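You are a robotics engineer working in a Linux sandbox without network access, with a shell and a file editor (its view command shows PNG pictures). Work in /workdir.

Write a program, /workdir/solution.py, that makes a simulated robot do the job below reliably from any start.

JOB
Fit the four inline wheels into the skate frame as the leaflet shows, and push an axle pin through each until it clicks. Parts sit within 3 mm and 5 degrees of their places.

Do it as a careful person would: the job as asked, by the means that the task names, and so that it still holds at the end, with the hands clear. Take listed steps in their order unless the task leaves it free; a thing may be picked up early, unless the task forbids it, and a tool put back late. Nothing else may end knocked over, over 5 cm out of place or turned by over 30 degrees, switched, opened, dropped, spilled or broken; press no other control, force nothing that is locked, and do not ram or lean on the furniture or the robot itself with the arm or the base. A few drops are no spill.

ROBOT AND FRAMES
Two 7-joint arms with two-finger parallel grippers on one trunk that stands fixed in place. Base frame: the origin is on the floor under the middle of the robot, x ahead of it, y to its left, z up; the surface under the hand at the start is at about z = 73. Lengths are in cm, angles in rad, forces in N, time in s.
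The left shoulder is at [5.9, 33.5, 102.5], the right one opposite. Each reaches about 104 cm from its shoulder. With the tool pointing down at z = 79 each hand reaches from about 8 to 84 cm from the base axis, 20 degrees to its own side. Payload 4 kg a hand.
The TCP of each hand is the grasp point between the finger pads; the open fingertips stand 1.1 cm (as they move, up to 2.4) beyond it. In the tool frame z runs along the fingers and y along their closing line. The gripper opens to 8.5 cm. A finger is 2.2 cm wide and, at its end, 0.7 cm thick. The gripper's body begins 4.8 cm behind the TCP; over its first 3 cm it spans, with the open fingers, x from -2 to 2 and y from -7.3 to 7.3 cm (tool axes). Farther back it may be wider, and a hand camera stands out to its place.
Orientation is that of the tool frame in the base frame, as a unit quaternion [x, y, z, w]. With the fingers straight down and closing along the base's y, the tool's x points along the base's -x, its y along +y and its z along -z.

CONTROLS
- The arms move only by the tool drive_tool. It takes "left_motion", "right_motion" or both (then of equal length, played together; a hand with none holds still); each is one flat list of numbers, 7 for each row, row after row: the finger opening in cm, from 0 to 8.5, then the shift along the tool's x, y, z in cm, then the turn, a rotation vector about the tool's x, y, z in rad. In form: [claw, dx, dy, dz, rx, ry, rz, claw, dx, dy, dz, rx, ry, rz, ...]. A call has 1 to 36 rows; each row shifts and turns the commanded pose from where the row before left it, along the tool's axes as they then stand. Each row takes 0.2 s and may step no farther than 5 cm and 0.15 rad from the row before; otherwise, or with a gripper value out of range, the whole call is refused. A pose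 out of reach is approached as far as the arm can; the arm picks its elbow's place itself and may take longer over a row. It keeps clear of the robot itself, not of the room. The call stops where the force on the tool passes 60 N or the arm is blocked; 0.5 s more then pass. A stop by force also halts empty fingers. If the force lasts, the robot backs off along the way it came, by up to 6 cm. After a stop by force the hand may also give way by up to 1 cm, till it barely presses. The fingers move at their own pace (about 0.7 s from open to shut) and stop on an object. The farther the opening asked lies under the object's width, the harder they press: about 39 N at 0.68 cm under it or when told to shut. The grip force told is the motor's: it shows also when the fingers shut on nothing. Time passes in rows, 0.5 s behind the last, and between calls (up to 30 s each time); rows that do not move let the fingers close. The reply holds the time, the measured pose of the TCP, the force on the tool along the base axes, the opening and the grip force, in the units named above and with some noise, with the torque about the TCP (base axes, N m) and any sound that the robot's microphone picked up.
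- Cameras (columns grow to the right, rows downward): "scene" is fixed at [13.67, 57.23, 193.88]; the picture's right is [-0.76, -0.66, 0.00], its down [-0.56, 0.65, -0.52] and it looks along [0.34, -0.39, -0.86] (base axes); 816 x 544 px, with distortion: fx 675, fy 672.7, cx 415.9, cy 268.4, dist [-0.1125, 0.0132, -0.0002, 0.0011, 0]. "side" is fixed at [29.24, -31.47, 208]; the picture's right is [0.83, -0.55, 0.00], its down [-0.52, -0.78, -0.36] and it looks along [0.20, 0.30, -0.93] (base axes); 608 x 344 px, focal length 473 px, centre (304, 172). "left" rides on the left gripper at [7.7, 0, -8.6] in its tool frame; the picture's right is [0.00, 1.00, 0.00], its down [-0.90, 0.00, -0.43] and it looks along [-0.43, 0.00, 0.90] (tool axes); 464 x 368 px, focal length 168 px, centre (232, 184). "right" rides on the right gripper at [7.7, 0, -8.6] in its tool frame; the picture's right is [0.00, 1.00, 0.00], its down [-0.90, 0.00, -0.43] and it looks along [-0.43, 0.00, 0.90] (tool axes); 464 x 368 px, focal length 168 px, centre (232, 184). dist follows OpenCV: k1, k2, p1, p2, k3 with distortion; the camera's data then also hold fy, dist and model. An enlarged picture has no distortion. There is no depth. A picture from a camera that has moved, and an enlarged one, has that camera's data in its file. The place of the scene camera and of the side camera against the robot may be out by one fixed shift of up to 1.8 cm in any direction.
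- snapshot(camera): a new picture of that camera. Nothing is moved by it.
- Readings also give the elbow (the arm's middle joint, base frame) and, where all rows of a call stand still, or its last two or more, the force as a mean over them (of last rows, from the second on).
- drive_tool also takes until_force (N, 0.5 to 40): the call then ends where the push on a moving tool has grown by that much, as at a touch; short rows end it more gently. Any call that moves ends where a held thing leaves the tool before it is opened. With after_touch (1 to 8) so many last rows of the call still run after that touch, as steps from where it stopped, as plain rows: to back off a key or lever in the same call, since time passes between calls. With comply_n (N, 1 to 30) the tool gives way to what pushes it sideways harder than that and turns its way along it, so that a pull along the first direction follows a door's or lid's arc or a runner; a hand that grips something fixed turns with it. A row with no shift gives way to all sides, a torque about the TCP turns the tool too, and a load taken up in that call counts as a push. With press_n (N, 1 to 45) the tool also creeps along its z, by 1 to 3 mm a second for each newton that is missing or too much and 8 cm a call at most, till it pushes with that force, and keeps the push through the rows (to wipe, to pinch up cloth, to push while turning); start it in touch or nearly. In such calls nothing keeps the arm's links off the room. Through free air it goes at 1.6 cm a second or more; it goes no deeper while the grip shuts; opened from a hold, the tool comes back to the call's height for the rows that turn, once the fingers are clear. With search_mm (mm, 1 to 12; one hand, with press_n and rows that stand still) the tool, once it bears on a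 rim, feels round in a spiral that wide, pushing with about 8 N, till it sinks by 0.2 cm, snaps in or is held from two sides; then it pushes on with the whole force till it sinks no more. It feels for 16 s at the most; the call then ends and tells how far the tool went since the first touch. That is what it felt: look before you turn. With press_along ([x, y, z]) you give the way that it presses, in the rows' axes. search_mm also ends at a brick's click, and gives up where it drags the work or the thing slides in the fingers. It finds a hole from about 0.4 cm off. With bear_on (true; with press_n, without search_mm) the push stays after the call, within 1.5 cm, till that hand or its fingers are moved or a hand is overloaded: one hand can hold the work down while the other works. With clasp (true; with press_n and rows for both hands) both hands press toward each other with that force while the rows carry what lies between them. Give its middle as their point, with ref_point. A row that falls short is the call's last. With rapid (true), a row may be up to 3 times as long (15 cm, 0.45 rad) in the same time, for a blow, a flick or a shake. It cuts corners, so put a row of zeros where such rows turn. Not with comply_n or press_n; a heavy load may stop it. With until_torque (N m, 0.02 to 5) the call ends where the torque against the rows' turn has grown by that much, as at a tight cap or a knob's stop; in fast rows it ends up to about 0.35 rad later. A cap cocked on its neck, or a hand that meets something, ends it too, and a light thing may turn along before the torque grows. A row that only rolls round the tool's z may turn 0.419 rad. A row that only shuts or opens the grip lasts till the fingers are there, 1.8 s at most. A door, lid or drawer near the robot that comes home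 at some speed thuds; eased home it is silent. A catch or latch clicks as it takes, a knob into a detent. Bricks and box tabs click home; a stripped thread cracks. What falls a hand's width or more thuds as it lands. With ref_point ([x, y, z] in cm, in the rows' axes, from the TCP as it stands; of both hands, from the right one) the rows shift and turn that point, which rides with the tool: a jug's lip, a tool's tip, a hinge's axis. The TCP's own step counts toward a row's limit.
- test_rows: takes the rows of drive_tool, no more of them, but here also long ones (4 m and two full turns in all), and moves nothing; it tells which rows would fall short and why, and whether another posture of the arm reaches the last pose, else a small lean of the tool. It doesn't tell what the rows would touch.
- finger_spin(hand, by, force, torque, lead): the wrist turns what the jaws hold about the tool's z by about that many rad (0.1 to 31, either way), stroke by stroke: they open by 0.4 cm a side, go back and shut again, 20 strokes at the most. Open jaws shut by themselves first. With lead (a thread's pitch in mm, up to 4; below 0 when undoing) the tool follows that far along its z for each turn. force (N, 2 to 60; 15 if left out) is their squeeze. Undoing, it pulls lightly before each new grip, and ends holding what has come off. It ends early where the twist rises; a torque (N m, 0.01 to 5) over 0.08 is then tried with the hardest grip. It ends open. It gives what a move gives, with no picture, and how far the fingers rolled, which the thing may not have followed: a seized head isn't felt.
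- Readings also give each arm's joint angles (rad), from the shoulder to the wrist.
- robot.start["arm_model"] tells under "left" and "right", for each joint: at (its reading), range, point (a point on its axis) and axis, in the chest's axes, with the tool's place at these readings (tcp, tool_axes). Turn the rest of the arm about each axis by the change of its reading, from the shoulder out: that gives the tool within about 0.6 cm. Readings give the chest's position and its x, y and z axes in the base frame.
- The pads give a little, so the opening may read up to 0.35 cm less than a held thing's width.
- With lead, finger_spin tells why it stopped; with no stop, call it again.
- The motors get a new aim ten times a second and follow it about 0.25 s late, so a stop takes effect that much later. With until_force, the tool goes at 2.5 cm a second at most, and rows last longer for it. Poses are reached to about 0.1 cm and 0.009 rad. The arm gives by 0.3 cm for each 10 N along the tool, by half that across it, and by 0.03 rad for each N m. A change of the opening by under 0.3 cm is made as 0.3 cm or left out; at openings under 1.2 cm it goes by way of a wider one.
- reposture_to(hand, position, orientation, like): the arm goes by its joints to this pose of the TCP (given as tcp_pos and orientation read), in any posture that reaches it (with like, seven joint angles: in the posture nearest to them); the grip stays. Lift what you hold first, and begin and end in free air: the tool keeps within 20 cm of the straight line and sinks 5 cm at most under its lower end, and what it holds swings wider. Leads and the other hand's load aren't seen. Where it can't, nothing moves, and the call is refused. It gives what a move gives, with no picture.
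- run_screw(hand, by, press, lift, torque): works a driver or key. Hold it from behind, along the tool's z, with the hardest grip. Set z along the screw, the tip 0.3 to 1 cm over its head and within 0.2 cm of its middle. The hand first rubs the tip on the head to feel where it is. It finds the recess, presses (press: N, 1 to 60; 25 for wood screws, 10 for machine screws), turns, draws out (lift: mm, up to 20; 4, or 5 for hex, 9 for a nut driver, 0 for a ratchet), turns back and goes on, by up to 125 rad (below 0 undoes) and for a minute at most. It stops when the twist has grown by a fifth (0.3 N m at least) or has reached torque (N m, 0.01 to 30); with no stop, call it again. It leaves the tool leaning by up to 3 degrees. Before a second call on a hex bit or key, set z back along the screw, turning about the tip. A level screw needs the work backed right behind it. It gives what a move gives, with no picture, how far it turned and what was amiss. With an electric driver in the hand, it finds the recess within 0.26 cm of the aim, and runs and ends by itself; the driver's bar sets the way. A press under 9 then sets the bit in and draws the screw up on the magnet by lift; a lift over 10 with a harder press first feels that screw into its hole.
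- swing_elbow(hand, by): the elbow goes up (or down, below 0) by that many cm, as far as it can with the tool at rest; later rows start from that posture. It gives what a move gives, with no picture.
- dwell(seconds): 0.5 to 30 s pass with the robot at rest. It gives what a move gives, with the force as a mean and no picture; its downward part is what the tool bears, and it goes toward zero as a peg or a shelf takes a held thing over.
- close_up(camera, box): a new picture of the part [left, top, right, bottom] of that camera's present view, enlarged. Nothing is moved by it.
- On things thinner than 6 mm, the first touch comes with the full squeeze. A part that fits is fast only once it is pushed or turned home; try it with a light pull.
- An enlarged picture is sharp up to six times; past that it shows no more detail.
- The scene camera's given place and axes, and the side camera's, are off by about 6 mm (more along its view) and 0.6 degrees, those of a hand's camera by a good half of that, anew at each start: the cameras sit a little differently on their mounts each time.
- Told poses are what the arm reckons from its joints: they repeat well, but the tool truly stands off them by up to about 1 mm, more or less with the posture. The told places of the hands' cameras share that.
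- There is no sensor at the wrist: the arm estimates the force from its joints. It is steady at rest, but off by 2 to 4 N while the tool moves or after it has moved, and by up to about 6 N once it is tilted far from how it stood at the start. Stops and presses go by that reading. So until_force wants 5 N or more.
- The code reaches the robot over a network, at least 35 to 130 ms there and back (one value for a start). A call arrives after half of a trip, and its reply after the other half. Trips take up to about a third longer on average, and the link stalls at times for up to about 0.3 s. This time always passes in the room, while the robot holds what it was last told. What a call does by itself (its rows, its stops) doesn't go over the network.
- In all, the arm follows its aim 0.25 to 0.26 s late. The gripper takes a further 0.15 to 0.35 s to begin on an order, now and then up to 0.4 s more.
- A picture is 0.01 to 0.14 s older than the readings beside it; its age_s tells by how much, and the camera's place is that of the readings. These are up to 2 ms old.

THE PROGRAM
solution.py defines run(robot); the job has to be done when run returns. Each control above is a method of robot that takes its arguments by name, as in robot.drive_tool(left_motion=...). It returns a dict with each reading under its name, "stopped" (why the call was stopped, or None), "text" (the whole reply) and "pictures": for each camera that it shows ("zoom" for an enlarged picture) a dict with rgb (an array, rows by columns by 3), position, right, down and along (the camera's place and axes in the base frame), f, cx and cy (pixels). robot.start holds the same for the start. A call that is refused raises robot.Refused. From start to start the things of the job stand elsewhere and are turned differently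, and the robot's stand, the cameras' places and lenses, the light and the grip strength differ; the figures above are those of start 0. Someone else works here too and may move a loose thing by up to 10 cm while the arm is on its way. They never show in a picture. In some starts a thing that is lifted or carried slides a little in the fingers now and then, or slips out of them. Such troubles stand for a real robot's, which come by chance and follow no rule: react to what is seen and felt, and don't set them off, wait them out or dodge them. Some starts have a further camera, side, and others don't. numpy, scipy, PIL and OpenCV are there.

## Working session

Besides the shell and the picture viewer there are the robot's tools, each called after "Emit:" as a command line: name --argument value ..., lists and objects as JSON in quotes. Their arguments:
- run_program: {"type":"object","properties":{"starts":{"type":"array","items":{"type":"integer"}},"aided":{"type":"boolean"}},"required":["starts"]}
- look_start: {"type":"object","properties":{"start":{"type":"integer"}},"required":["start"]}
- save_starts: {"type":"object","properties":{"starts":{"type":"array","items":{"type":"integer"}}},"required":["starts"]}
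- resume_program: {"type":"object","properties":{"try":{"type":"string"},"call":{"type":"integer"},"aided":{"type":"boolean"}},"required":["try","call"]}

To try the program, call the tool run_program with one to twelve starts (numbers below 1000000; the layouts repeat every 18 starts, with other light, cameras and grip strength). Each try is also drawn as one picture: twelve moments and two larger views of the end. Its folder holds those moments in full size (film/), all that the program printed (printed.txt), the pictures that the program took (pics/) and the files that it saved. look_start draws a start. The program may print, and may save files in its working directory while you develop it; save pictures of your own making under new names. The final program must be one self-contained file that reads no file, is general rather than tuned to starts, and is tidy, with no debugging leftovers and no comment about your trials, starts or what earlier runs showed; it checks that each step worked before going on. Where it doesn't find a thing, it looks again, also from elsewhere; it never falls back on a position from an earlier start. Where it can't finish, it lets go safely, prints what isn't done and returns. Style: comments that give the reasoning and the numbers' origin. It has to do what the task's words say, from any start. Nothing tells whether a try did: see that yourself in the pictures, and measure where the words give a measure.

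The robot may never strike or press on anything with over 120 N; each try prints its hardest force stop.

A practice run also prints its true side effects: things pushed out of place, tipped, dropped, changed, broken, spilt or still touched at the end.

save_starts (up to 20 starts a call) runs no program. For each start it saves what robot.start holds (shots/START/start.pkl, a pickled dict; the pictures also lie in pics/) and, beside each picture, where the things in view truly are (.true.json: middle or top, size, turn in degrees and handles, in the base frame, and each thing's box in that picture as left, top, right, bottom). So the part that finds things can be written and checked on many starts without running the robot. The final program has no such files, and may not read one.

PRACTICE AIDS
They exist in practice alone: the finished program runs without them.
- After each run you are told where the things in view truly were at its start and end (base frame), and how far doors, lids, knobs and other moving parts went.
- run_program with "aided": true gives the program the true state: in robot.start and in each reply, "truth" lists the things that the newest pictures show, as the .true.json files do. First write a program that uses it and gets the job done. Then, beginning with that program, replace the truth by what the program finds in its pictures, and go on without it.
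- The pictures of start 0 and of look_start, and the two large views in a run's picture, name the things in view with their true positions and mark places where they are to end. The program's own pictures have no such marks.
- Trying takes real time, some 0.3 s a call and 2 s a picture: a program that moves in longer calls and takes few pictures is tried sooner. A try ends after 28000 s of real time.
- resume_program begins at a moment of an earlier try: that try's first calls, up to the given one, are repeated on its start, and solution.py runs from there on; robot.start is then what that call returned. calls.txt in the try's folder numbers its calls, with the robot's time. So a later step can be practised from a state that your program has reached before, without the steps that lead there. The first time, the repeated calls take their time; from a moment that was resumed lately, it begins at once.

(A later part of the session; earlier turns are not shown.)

Emit:
run_program --starts '[300,301,302,303,304,305,306,307,308,309,310,311]'

```text
start 300: the program ran to its end; ended at 490 s after 321 calls; force stops 0; side effects: none; picture: runs/038_start300/film.png
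truly, at the start (base frame, cm): skate frame middle [72.0, -5.5, 77.4], turned 75.0 degrees; orange inline wheel middle [70.7, 26.6, 77.4], turned -88.0 degrees; teal inline wheel middle [61.1, 26.4, 77.4], turned -88.0 degrees; teal inline wheel middle [71.0, 16.3, 77.4], turned -88.0 degrees; orange inline wheel middle [61.4, 16.0, 77.4], turned -88.0 degrees; axle pin middle [65.9, -30.7, 75.3], turned -105.0 degrees; axle pin middle [64.7, -35.3, 75.3], turned -105.0 degrees; axle pin middle [63.5, -39.9, 75.3], turned -105.0 degrees; axle pin middle [62.2, -44.6, 75.3], turned -105.0 degrees; axle pin board middle [63.0, -37.3, 74.2], turned -105.0 degrees; skate wheel board middle [66.0, 21.3, 74.1], turned -88.0 degrees
truly, at the end (base frame, cm): skate frame middle [62.6, -5.5, 77.4], turned 75.0 degrees; orange inline wheel middle [59.7, -16.4, 80.6], turned -105.0 degrees; teal inline wheel middle [63.5, -1.9, 80.6], turned -105.0 degrees; teal inline wheel middle [61.6, -9.1, 80.6], turned -105.0 degrees; orange inline wheel middle [65.4, 5.4, 80.6], turned -105.0 degrees; axle pin middle [60.2, -16.5, 80.7], turned 75.0 degrees; axle pin middle [62.1, -9.3, 80.7], turned 75.0 degrees; axle pin middle [64.0, -2.0, 80.6], turned 75.0 degrees; axle pin middle [65.9, 5.2, 80.6], turned 75.0 degrees; axle pin board middle [63.0, -37.4, 74.2], turned -105.0 degrees
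Trouble: the part has slipped out of the left hand.
Trouble: the pin has not clicked home.
All four wheels are in the frame and all four pins have clicked home.

start 301: the program ran to its end; ended at 373 s after 276 calls; force stops 0; side effects: none; picture: runs/038_start301/film.png
truly, at the start (base frame, cm): skate frame middle [54.5, -7.3, 77.4], turned -52.0 degrees; orange inline wheel middle [58.1, 25.0, 77.4], turned -89.0 degrees; teal inline wheel middle [48.5, 24.7, 77.4], turned -89.0 degrees; teal inline wheel middle [58.3, 14.6, 77.4], turned -89.0 degrees; orange inline wheel middle [48.7, 14.3, 77.4], turned -89.0 degrees; axle pin middle [61.6, -27.1, 75.3], turned -88.0 degrees; axle pin middle [61.7, -31.9, 75.3], turned -88.0 degrees; axle pin middle [61.9, -36.7, 75.3], turned -88.0 degrees; axle pin middle [62.0, -41.5, 75.3], turned -88.0 degrees; skate wheel board middle [53.4, 19.6, 74.1], turned -89.0 degrees; skate leaflet middle [89.1, 4.5, 86.3], turned -100.0 degrees; axle pin board middle [60.7, -34.3, 74.2], turned -88.0 degrees
truly, at the end (base frame, cm): skate frame middle [54.5, -7.3, 77.4], turned -52.0 degrees; orange inline wheel middle [47.7, 1.7, 80.6], turned -52.0 degrees; teal inline wheel middle [56.8, -10.2, 80.6], turned -53.0 degrees; teal inline wheel middle [52.2, -4.3, 80.6], turned -53.0 degrees; orange inline wheel middle [61.4, -16.2, 80.6], turned -53.0 degrees; axle pin middle [47.3, 1.3, 80.7], turned -52.0 degrees; axle pin middle [51.8, -4.6, 80.7], turned -53.0 degrees; axle pin middle [56.4, -10.6, 80.6], turned -52.0 degrees; axle pin middle [61.0, -16.5, 80.6], turned -52.0 degrees; axle pin board middle [60.7, -34.3, 74.2], turned -88.0 degrees
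All four wheels are in the frame and all four pins have clicked home.

start 302: the program ran to its end; ended at 386 s after 277 calls; force stops 0; side effects: none; picture: runs/038_start302/film.png
truly, at the start (base frame, cm): skate frame middle [50.0, 9.7, 77.4], turned -109.0 degrees; orange inline wheel middle [56.8, 43.8, 77.4], turned -85.0 degrees; teal inline wheel middle [47.2, 42.9, 77.4], turned -85.0 degrees; teal inline wheel middle [57.7, 33.4, 77.4], turned -85.0 degrees; orange inline wheel middle [48.1, 32.5, 77.4], turned -85.0 degrees; axle pin middle [55.6, -18.3, 75.3], turned -89.0 degrees; axle pin middle [55.7, -23.1, 75.3], turned -89.0 degrees; axle pin middle [55.8, -27.9, 75.3], turned -89.0 degrees; axle pin middle [55.9, -32.7, 75.3], turned -89.0 degrees; skate wheel board middle [52.4, 38.1, 74.1], turned -85.0 degrees; axle pin board middle [54.6, -25.6, 74.2], turned -89.0 degrees
truly, at the end (base frame, cm): skate frame middle [50.0, 9.7, 77.4], turned -109.0 degrees; orange inline wheel middle [53.6, 20.4, 80.6], turned -109.0 degrees; teal inline wheel middle [48.8, 6.2, 80.6], turned -109.0 degrees; teal inline wheel middle [51.2, 13.3, 80.6], turned -109.0 degrees; orange inline wheel middle [46.4, -0.9, 80.6], turned -109.0 degrees; axle pin middle [50.7, 13.4, 80.6], turned -109.0 degrees; axle pin middle [53.1, 20.5, 80.7], turned -108.0 degrees; axle pin middle [48.3, 6.3, 80.6], turned -109.0 degrees; skate wheel board middle [52.5, 38.1, 74.1], turned -84.0 degrees; axle pin board middle [54.6, -25.5, 74.2], turned -89.0 degrees
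All four wheels are in the frame and all four pins have clicked home.

start 303: the program ran to its end; ended at 534 s after 370 calls; force stops 0; side effects: none; picture: runs/038_start303/film.png
truly, at the start (base frame, cm): skate frame middle [63.0, 16.0, 77.4], turned -176.0 degrees; orange inline wheel middle [62.3, 41.5, 77.4], turned -98.0 degrees; teal inline wheel middle [52.8, 42.8, 77.4], turned -98.0 degrees; teal inline wheel middle [60.9, 31.2, 77.4], turned -98.0 degrees; orange inline wheel middle [51.4, 32.5, 77.4], turned -98.0 degrees; axle pin middle [65.4, -15.5, 75.3], turned -84.0 degrees; axle pin middle [65.9, -20.3, 75.3], turned -84.0 degrees; axle pin middle [66.4, -25.1, 75.3], turned -84.0 degrees; axle pin middle [66.9, -29.8, 75.3], turned -84.0 degrees; axle pin board middle [65.0, -22.8, 74.2], turned -84.0 degrees; skate wheel board middle [56.8, 37.0, 74.1], turned -98.0 degrees
truly, at the end (base frame, cm): skate frame middle [58.5, 9.9, 77.4], turned -150.0 degrees; orange inline wheel middle [68.3, 15.5, 80.6], turned -150.0 degrees; teal inline wheel middle [55.3, 8.0, 80.6], turned -150.0 degrees; teal inline wheel middle [61.8, 11.8, 80.6], turned -150.0 degrees; orange inline wheel middle [48.8, 4.3, 80.6], turned -150.0 degrees; axle pin middle [55.0, 8.5, 80.6], turned -150.0 degrees; axle pin middle [68.0, 16.0, 80.7], turned -150.0 degrees; axle pin middle [61.5, 12.2, 80.6], turned -150.0 degrees; axle pin middle [48.5, 4.7, 80.6], turned -150.0 degrees; skate wheel board middle [56.3, 37.0, 74.1], turned -96.0 degrees
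Trouble: the part has slipped out of the left hand.
Trouble: the part has slipped out of the left hand.
Trouble: the teal wheel is not where it was seen.
Trouble: the part has slipped out of the left hand.
All four wheels are in the frame and all four pins have clicked home.

start 304: the program ran to its end; ended at 471 s after 313 calls; force stops 0; side effects: none; picture: runs/038_start304/film.png
truly, at the start (base frame, cm): skate frame middle [62.4, 16.4, 77.4], turned -127.0 degrees; orange inline wheel middle [58.1, 49.5, 77.4], turned -87.0 degrees; teal inline wheel middle [48.5, 49.0, 77.4], turned -87.0 degrees; teal inline wheel middle [58.7, 39.1, 77.4], turned -87.0 degrees; orange inline wheel middle [49.1, 38.6, 77.4], turned -87.0 degrees; axle pin middle [59.0, -11.9, 75.3], turned -102.0 degrees; axle pin middle [58.0, -16.6, 75.3], turned -102.0 degrees; axle pin middle [57.0, -21.3, 75.3], turned -102.0 degrees; axle pin middle [56.0, -26.0, 75.3], turned -102.0 degrees; skate wheel board middle [53.6, 44.0, 74.1], turned -87.0 degrees; axle pin board middle [56.4, -18.7, 74.2], turned -102.0 degrees; skate leaflet middle [89.7, 20.0, 86.3], turned -93.0 degrees
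truly, at the end (base frame, cm): skate frame middle [57.9, 12.0, 77.4], turned -127.0 degrees; orange inline wheel middle [64.6, 21.0, 80.6], turned -127.0 degrees; teal inline wheel middle [55.7, 9.0, 80.6], turned -127.0 degrees; teal inline wheel middle [60.2, 15.0, 80.6], turned -127.0 degrees; orange inline wheel middle [51.2, 3.0, 80.6], turned -127.0 degrees; axle pin middle [50.8, 3.3, 80.6], turned -127.0 degrees; axle pin middle [55.3, 9.3, 80.6], turned -127.0 degrees; axle pin middle [59.8, 15.3, 80.6], turned -127.0 degrees; axle pin middle [64.2, 21.3, 80.7], turned -126.0 degrees; skate wheel board middle [53.5, 44.0, 74.1], turned -87.0 degrees
Trouble: the part has slipped out of the left hand.
All four wheels are in the frame and all four pins have clicked home.

start 305: the program ran to its end; ended at 409 s after 287 calls; force stops 0; side effects: none; picture: runs/038_start305/film.png
truly, at the start (base frame, cm): skate frame middle [63.6, 3.8, 77.4], turned 78.0 degrees; orange inline wheel middle [64.1, 38.7, 77.4], turned -90.0 degrees; teal inline wheel middle [54.5, 38.7, 77.4], turned -90.0 degrees; teal inline wheel middle [64.2, 28.3, 77.4], turned -90.0 degrees; orange inline wheel middle [54.6, 28.3, 77.4], turned -90.0 degrees; axle pin middle [68.5, -17.9, 75.3], turned -111.0 degrees; axle pin middle [66.8, -22.4, 75.3], turned -111.0 degrees; axle pin middle [65.0, -26.9, 75.3], turned -111.0 degrees; axle pin middle [63.3, -31.3, 75.3], turned -111.0 degrees; skate wheel board middle [59.4, 33.5, 74.1], turned -90.0 degrees; axle pin board middle [64.8, -24.2, 74.2], turned -111.0 degrees
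truly, at the end (base frame, cm): skate frame middle [60.4, 2.4, 77.4], turned 69.0 degrees; orange inline wheel middle [56.4, -8.2, 80.6], turned -110.0 degrees; teal inline wheel middle [61.7, 5.9, 80.6], turned -111.0 degrees; teal inline wheel middle [59.1, -1.2, 80.6], turned -111.0 degrees; orange inline wheel middle [64.4, 12.9, 80.6], turned -111.0 degrees; axle pin middle [64.8, 12.7, 80.6], turned 69.0 degrees; axle pin middle [62.2, 5.7, 80.6], turned 69.0 degrees; axle pin middle [56.9, -8.3, 80.7], turned 69.0 degrees; axle pin middle [59.5, -1.3, 80.6], turned 69.0 degrees; skate wheel board middle [59.2, 33.5, 74.1], turned -90.0 degrees
All four wheels are in the frame and all four pins have clicked home.

start 306: the program ran to its end; ended at 477 s after 323 calls; force stops 0; side effects: none; picture: runs/038_start306/film.png
truly, at the start (base frame, cm): skate frame middle [71.1, 9.9, 77.4], turned 165.0 degrees; orange inline wheel middle [70.0, 39.1, 77.4], turned -91.0 degrees; teal inline wheel middle [60.5, 39.3, 77.4], turned -91.0 degrees; teal inline wheel middle [69.9, 28.7, 77.4], turned -91.0 degrees; orange inline wheel middle [60.3, 28.9, 77.4], turned -91.0 degrees; axle pin middle [63.6, -21.6, 75.3], turned -112.0 degrees; axle pin middle [61.8, -26.1, 75.3], turned -112.0 degrees; axle pin middle [60.0, -30.5, 75.3], turned -112.0 degrees; axle pin middle [58.1, -34.9, 75.3], turned -112.0 degrees; axle pin board middle [59.8, -27.9, 74.2], turned -112.0 degrees
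truly, at the end (base frame, cm): skate frame middle [60.6, -0.5, 77.4], turned 165.0 degrees; orange inline wheel middle [71.4, -3.4, 80.6], turned 165.0 degrees; teal inline wheel middle [57.0, 0.5, 80.6], turned 165.0 degrees; teal inline wheel middle [64.2, -1.5, 80.6], turned 165.0 degrees; orange inline wheel middle [49.7, 2.5, 80.6], turned 165.0 degrees; axle pin middle [49.9, 3.0, 80.6], turned 165.0 degrees; axle pin middle [57.1, 1.0, 80.6], turned 165.0 degrees; axle pin middle [71.6, -2.9, 80.7], turned 165.0 degrees; axle pin middle [64.3, -1.0, 80.7], turned 165.0 degrees; axle pin board middle [59.8, -27.9, 74.2], turned -112.0 degrees; skate wheel board middle [65.0, 34.0, 74.1], turned -91.0 degrees
Trouble: the orange wheel is not where it was seen.
All four wheels are in the frame and all four pins have clicked home.

start 307: the program ran to its end; ended at 450 s after 308 calls; force stops 0; side effects: none; picture: runs/038_start307/film.png
truly, at the start (base frame, cm): skate frame middle [53.9, 4.2, 77.4], turned -41.0 degrees; orange inline wheel middle [56.2, 39.7, 77.4], turned -74.0 degrees; teal inline wheel middle [47.0, 37.0, 77.4], turned -74.0 degrees; teal inline wheel middle [59.1, 29.7, 77.4], turned -74.0 degrees; orange inline wheel middle [49.9, 27.0, 77.4], turned -74.0 degrees; axle pin middle [48.5, -22.1, 75.3], turned -57.0 degrees; axle pin middle [51.1, -26.1, 75.3], turned -57.0 degrees; axle pin middle [53.7, -30.2, 75.3], turned -57.0 degrees; axle pin middle [56.3, -34.2, 75.3], turned -57.0 degrees; axle pin board middle [51.4, -28.8, 74.2], turned -57.0 degrees; skate wheel board middle [53.0, 33.4, 74.1], turned -74.0 degrees
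truly, at the end (base frame, cm): skate frame middle [54.0, 4.3, 77.4], turned -41.0 degrees; orange inline wheel middle [45.5, 11.8, 80.6], turned -41.0 degrees; teal inline wheel middle [56.8, 1.9, 80.6], turned 139.0 degrees; teal inline wheel middle [51.1, 6.8, 80.6], turned -41.0 degrees; orange inline wheel middle [62.4, -3.1, 80.6], turned -41.0 degrees; axle pin middle [45.2, 11.4, 80.7], turned -41.0 degrees; axle pin middle [50.8, 6.4, 80.6], turned -41.0 degrees; axle pin middle [56.5, 1.5, 80.6], turned -41.0 degrees; axle pin middle [62.1, -3.5, 80.6], turned -41.0 degrees; skate wheel board middle [53.0, 33.3, 74.1], turned -74.0 degrees; axle pin board middle [51.4, -28.7, 74.2], turned -57.0 degrees
Trouble: the part has slipped out of the left hand.
Trouble: the pin stuck at the mouth of its hole.
All four wheels are in the frame and all four pins have clicked home.

start 308: the program ran to its end; ended at 471 s after 320 calls; force stops 0; side effects: none; picture: runs/038_start308/film.png
truly, at the start (base frame, cm): skate frame middle [59.0, 3.7, 77.4], turned 78.0 degrees; orange inline wheel middle [71.6, 38.3, 77.4], turned -86.0 degrees; teal inline wheel middle [62.0, 37.6, 77.4], turned -86.0 degrees; teal inline wheel middle [72.3, 27.9, 77.4], turned -86.0 degrees; orange inline wheel middle [62.8, 27.2, 77.4], turned -86.0 degrees; axle pin middle [64.0, -18.2, 75.3], turned -86.0 degrees; axle pin middle [64.3, -23.0, 75.3], turned -86.0 degrees; axle pin middle [64.6, -27.8, 75.3], turned -86.0 degrees; axle pin middle [64.9, -32.6, 75.3], turned -86.0 degrees; axle pin board middle [63.3, -25.5, 74.2], turned -86.0 degrees; skate wheel board middle [67.2, 32.8, 74.1], turned -86.0 degrees
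truly, at the end (base frame, cm): skate frame middle [59.0, 3.7, 77.4], turned 78.0 degrees; orange inline wheel middle [56.7, -7.3, 80.6], turned -102.0 degrees; teal inline wheel middle [59.7, 7.4, 80.6], turned 78.0 degrees; teal inline wheel middle [58.2, 0.1, 80.6], turned -102.0 degrees; orange inline wheel middle [61.3, 14.7, 80.6], turned -102.0 degrees; axle pin middle [60.2, 7.3, 80.6], turned 78.0 degrees; axle pin middle [58.7, 0.0, 80.7], turned 78.0 degrees; axle pin middle [57.2, -7.4, 80.7], turned 78.0 degrees; axle pin middle [61.8, 14.6, 80.6], turned 78.0 degrees
Trouble: the part has slipped out of the left hand.
Trouble: the part has slipped out of the left hand.
All four wheels are in the frame and all four pins have clicked home.

start 309: the program ran to its end; ended at 426 s after 288 calls; force stops 0; side effects: none; picture: runs/038_start309/film.png
truly, at the start (base frame, cm): skate frame middle [57.3, 4.4, 77.4], turned 136.0 degrees; orange inline wheel middle [65.1, 37.1, 77.4], turned -104.0 degrees; teal inline wheel middle [55.7, 39.4, 77.4], turned -104.0 degrees; teal inline wheel middle [62.6, 27.0, 77.4], turned -104.0 degrees; orange inline wheel middle [53.3, 29.3, 77.4], turned -104.0 degrees; axle pin middle [63.7, -19.4, 75.3], turned -86.0 degrees; axle pin middle [64.1, -24.2, 75.3], turned -86.0 degrees; axle pin middle [64.5, -29.0, 75.3], turned -86.0 degrees; axle pin middle [64.9, -33.7, 75.3], turned -86.0 degrees; skate wheel board middle [59.2, 33.2, 74.1], turned -104.0 degrees; axle pin board middle [63.2, -26.7, 74.2], turned -86.0 degrees
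truly, at the end (base frame, cm): skate frame middle [57.1, 2.8, 77.4], turned 127.0 degrees; orange inline wheel middle [63.9, -6.1, 80.6], turned 127.0 degrees; teal inline wheel middle [54.8, 5.8, 80.6], turned 127.0 degrees; teal inline wheel middle [59.3, -0.2, 80.6], turned -53.0 degrees; orange inline wheel middle [50.2, 11.7, 80.6], turned -53.0 degrees; axle pin middle [64.3, -5.8, 80.7], turned 127.0 degrees; axle pin middle [59.7, 0.1, 80.7], turned 127.0 degrees; axle pin middle [55.2, 6.1, 80.6], turned 127.0 degrees; axle pin middle [50.6, 12.1, 80.6], turned 127.0 degrees; skate wheel board middle [59.1, 33.2, 74.1], turned -104.0 degrees
All four wheels are in the frame and all four pins have clicked home.

start 310: the program ran to its end; ended at 371 s after 270 calls; force stops 0; side effects: none; picture: runs/038_start310/film.png
truly, at the start (base frame, cm): skate frame middle [55.6, 6.7, 77.4], turned -170.0 degrees; orange inline wheel middle [63.0, 39.7, 77.4], turned -104.0 degrees; teal inline wheel middle [53.7, 42.0, 77.4], turned -104.0 degrees; teal inline wheel middle [60.4, 29.6, 77.4], turned -104.0 degrees; orange inline wheel middle [51.1, 32.0, 77.4], turned -104.0 degrees; axle pin middle [53.2, -9.6, 75.3], turned -91.0 degrees; axle pin middle [53.1, -14.4, 75.3], turned -91.0 degrees; axle pin middle [53.1, -19.2, 75.3], turned -91.0 degrees; axle pin middle [53.0, -24.0, 75.3], turned -91.0 degrees; skate wheel board middle [57.1, 35.8, 74.1], turned -104.0 degrees; axle pin board middle [52.0, -16.8, 74.2], turned -91.0 degrees
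truly, at the end (base frame, cm): skate frame middle [55.6, 6.7, 77.4], turned -171.0 degrees; orange inline wheel middle [66.7, 8.5, 80.6], turned -170.0 degrees; teal inline wheel middle [51.9, 6.1, 80.6], turned -170.0 degrees; teal inline wheel middle [59.3, 7.3, 80.6], turned -170.0 degrees; orange inline wheel middle [44.5, 4.8, 80.6], turned -170.0 degrees; axle pin middle [44.4, 5.3, 80.6], turned -171.0 degrees; axle pin middle [51.8, 6.6, 80.6], turned -170.0 degrees; axle pin middle [59.2, 7.8, 80.6], turned -171.0 degrees; axle pin middle [66.6, 9.0, 80.7], turned -170.0 degrees; skate wheel board middle [57.0, 35.8, 74.1], turned -104.0 degrees
All four wheels are in the frame and all four pins have clicked home.

start 311: the program ran to its end; ended at 418 s after 287 calls; force stops 0; side effects: none; picture: runs/038_start311/film.png
truly, at the start (base frame, cm): skate frame middle [58.0, 15.9, 77.4], turned 170.0 degrees; orange inline wheel middle [60.5, 43.8, 77.4], turned -81.0 degrees; teal inline wheel middle [51.0, 42.4, 77.4], turned -81.0 degrees; teal inline wheel middle [62.0, 33.6, 77.4], turned -81.0 degrees; orange inline wheel middle [52.5, 32.1, 77.4], turned -81.0 degrees; axle pin middle [62.1, -15.6, 75.3], turned -116.0 degrees; axle pin middle [60.0, -20.0, 75.3], turned -116.0 degrees; axle pin middle [57.9, -24.3, 75.3], turned -116.0 degrees; axle pin middle [55.8, -28.6, 75.3], turned -116.0 degrees; skate wheel board middle [56.5, 38.0, 74.1], turned -81.0 degrees; axle pin board middle [57.9, -21.6, 74.2], turned -116.0 degrees
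truly, at the end (base frame, cm): skate frame middle [58.0, 5.3, 77.4], turned 178.0 degrees; orange inline wheel middle [69.2, 5.0, 80.6], turned 179.0 degrees; teal inline wheel middle [54.2, 5.4, 80.6], turned 178.0 degrees; teal inline wheel middle [61.7, 5.2, 80.6], turned 178.0 degrees; orange inline wheel middle [46.7, 5.6, 80.6], turned 178.0 degrees; axle pin middle [46.7, 6.1, 80.6], turned 178.0 degrees; axle pin middle [54.2, 5.9, 80.6], turned 178.0 degrees; axle pin middle [61.7, 5.7, 80.7], turned 178.0 degrees; axle pin middle [69.2, 5.4, 80.7], turned 179.0 degrees; skate wheel board middle [56.5, 38.0, 74.1], turned -81.0 degrees
All four wheels are in the frame and all four pins have clicked home.
```

```bash
cd /workdir; ls runs/038_start302/pics | grep png | tail -3; ls runs/038_start302/film; grep -c snap runs/038_start302/calls.txt; tail -5 runs/038_start302/calls.txt | cut -c1-200
```

```text
302_zoom.png
312_zoom.png
313_zoom.png
00_0s.png
01_23s.png
02_45s.png
03_70s.png
04_95s.png
05_114s.png
06_143s.png
07_168s.png
08_213s.png
09_268s.png
10_318s.png
11_386s.png
5
273 379.1 s drive_tool
274 379.2 s close_up
275 379.4 s close_up
276 379.6 s test_rows
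277 385.6 s drive_tool
```

View /workdir/runs/038_start302/film.png

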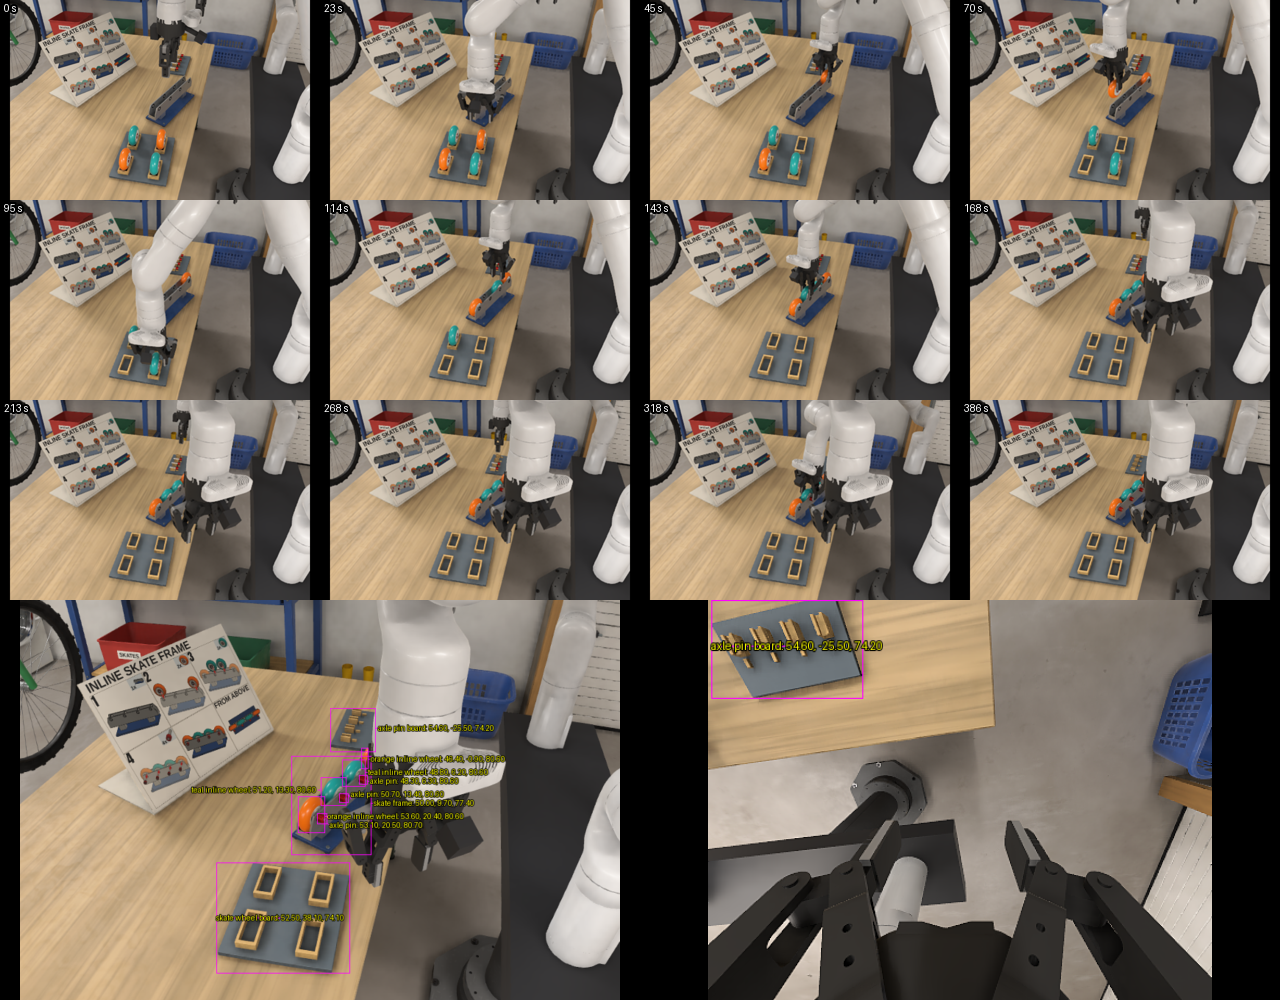

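```bash
cd /workdir && python3 - <<'E'
import glob,cv2,numpy as np,re
ims=[]
for s in range(300,312):
    fs=sorted(glob.glob(f'runs/038_start{s}/pics/*_zoom.png'),key=lambda f:int(re.findall(r'(\d+)_zoom',f)[0]))
    im=cv2.resize(cv2.imread(fs[-2]),(400,317)); cv2.putText(im,str(s),(5,22),0,0.8,(0,255,255),2); ims.append(im)
cv2.imwrite('v/ends.png',np.vstack([np.hstack(ims[i:i+4]) for i in (0,4,8)]))
E
```

```text
(no output)
```

View /workdir/v/ends.png

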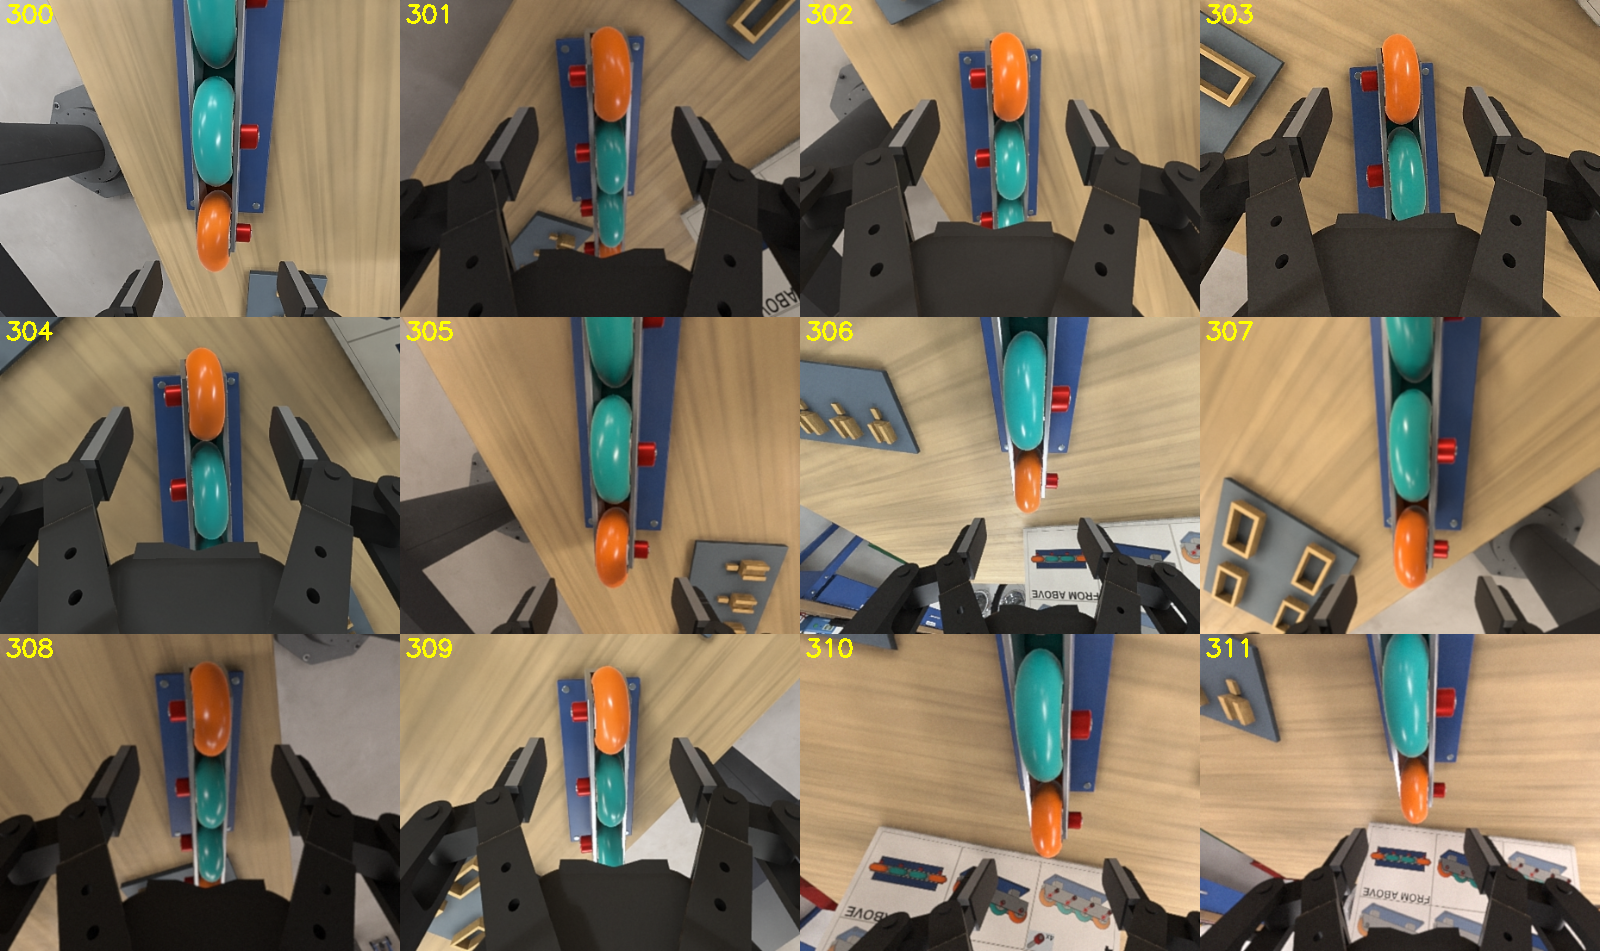

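```bash
cd /workdir && python3 - <<'E'
import glob,cv2,numpy as np,re
fs=sorted(glob.glob('runs/038_start302/pics/*_zoom.png'),key=lambda f:int(re.findall(r'(\d+)_zoom',f)[0]))
fs=fs[-32:]
ims=[]
for f in fs:
    im=cv2.resize(cv2.imread(f),(200,158)); cv2.putText(im,re.findall(r'(\d+)_zoom',f)[0],(3,14),0,0.5,(0,255,255),1); ims.append(im)
cv2.imwrite('v/e302.png',np.vstack([np.hstack(ims[i:i+8]) for i in range(0,32,8)]))
E
```

```text
(no output)
```

View /workdir/v/e302.png

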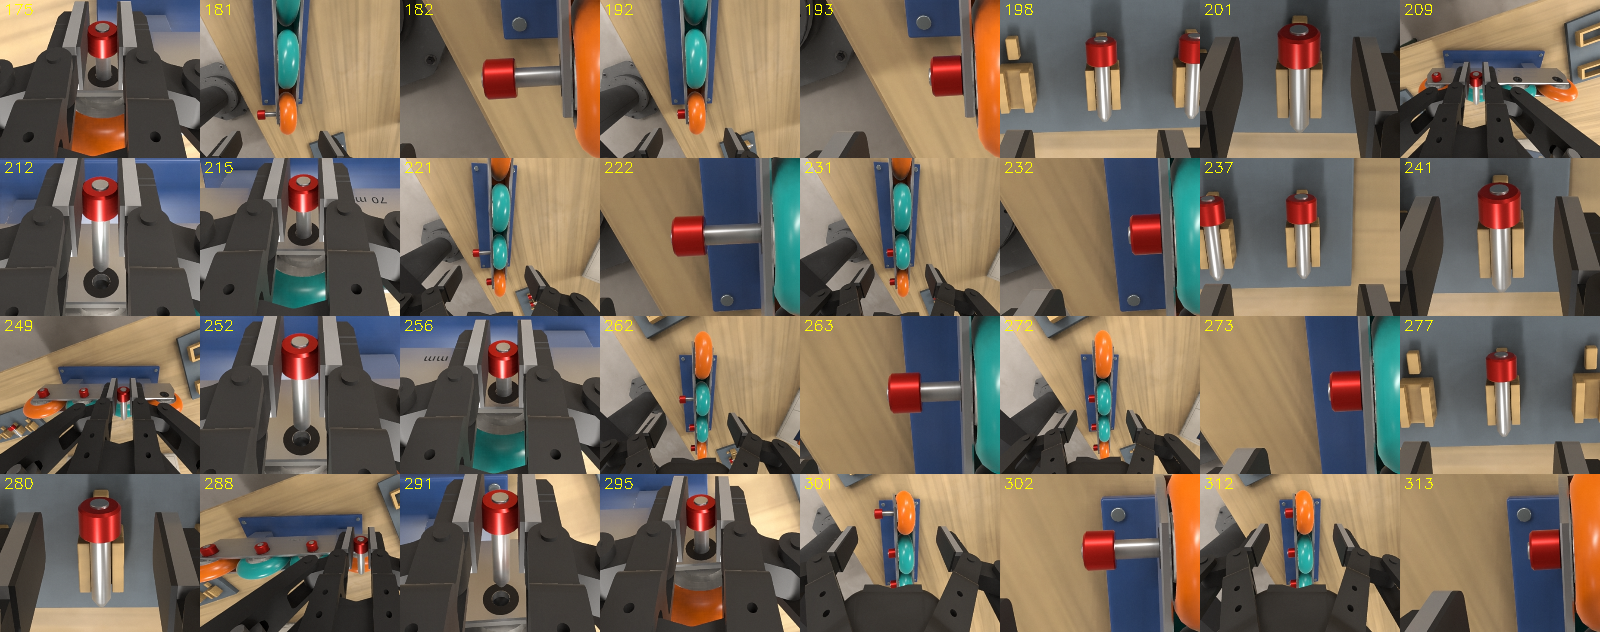

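```bash
cd /workdir && cmp solution.py old/clean_a.py
```

```text
(no output)
```

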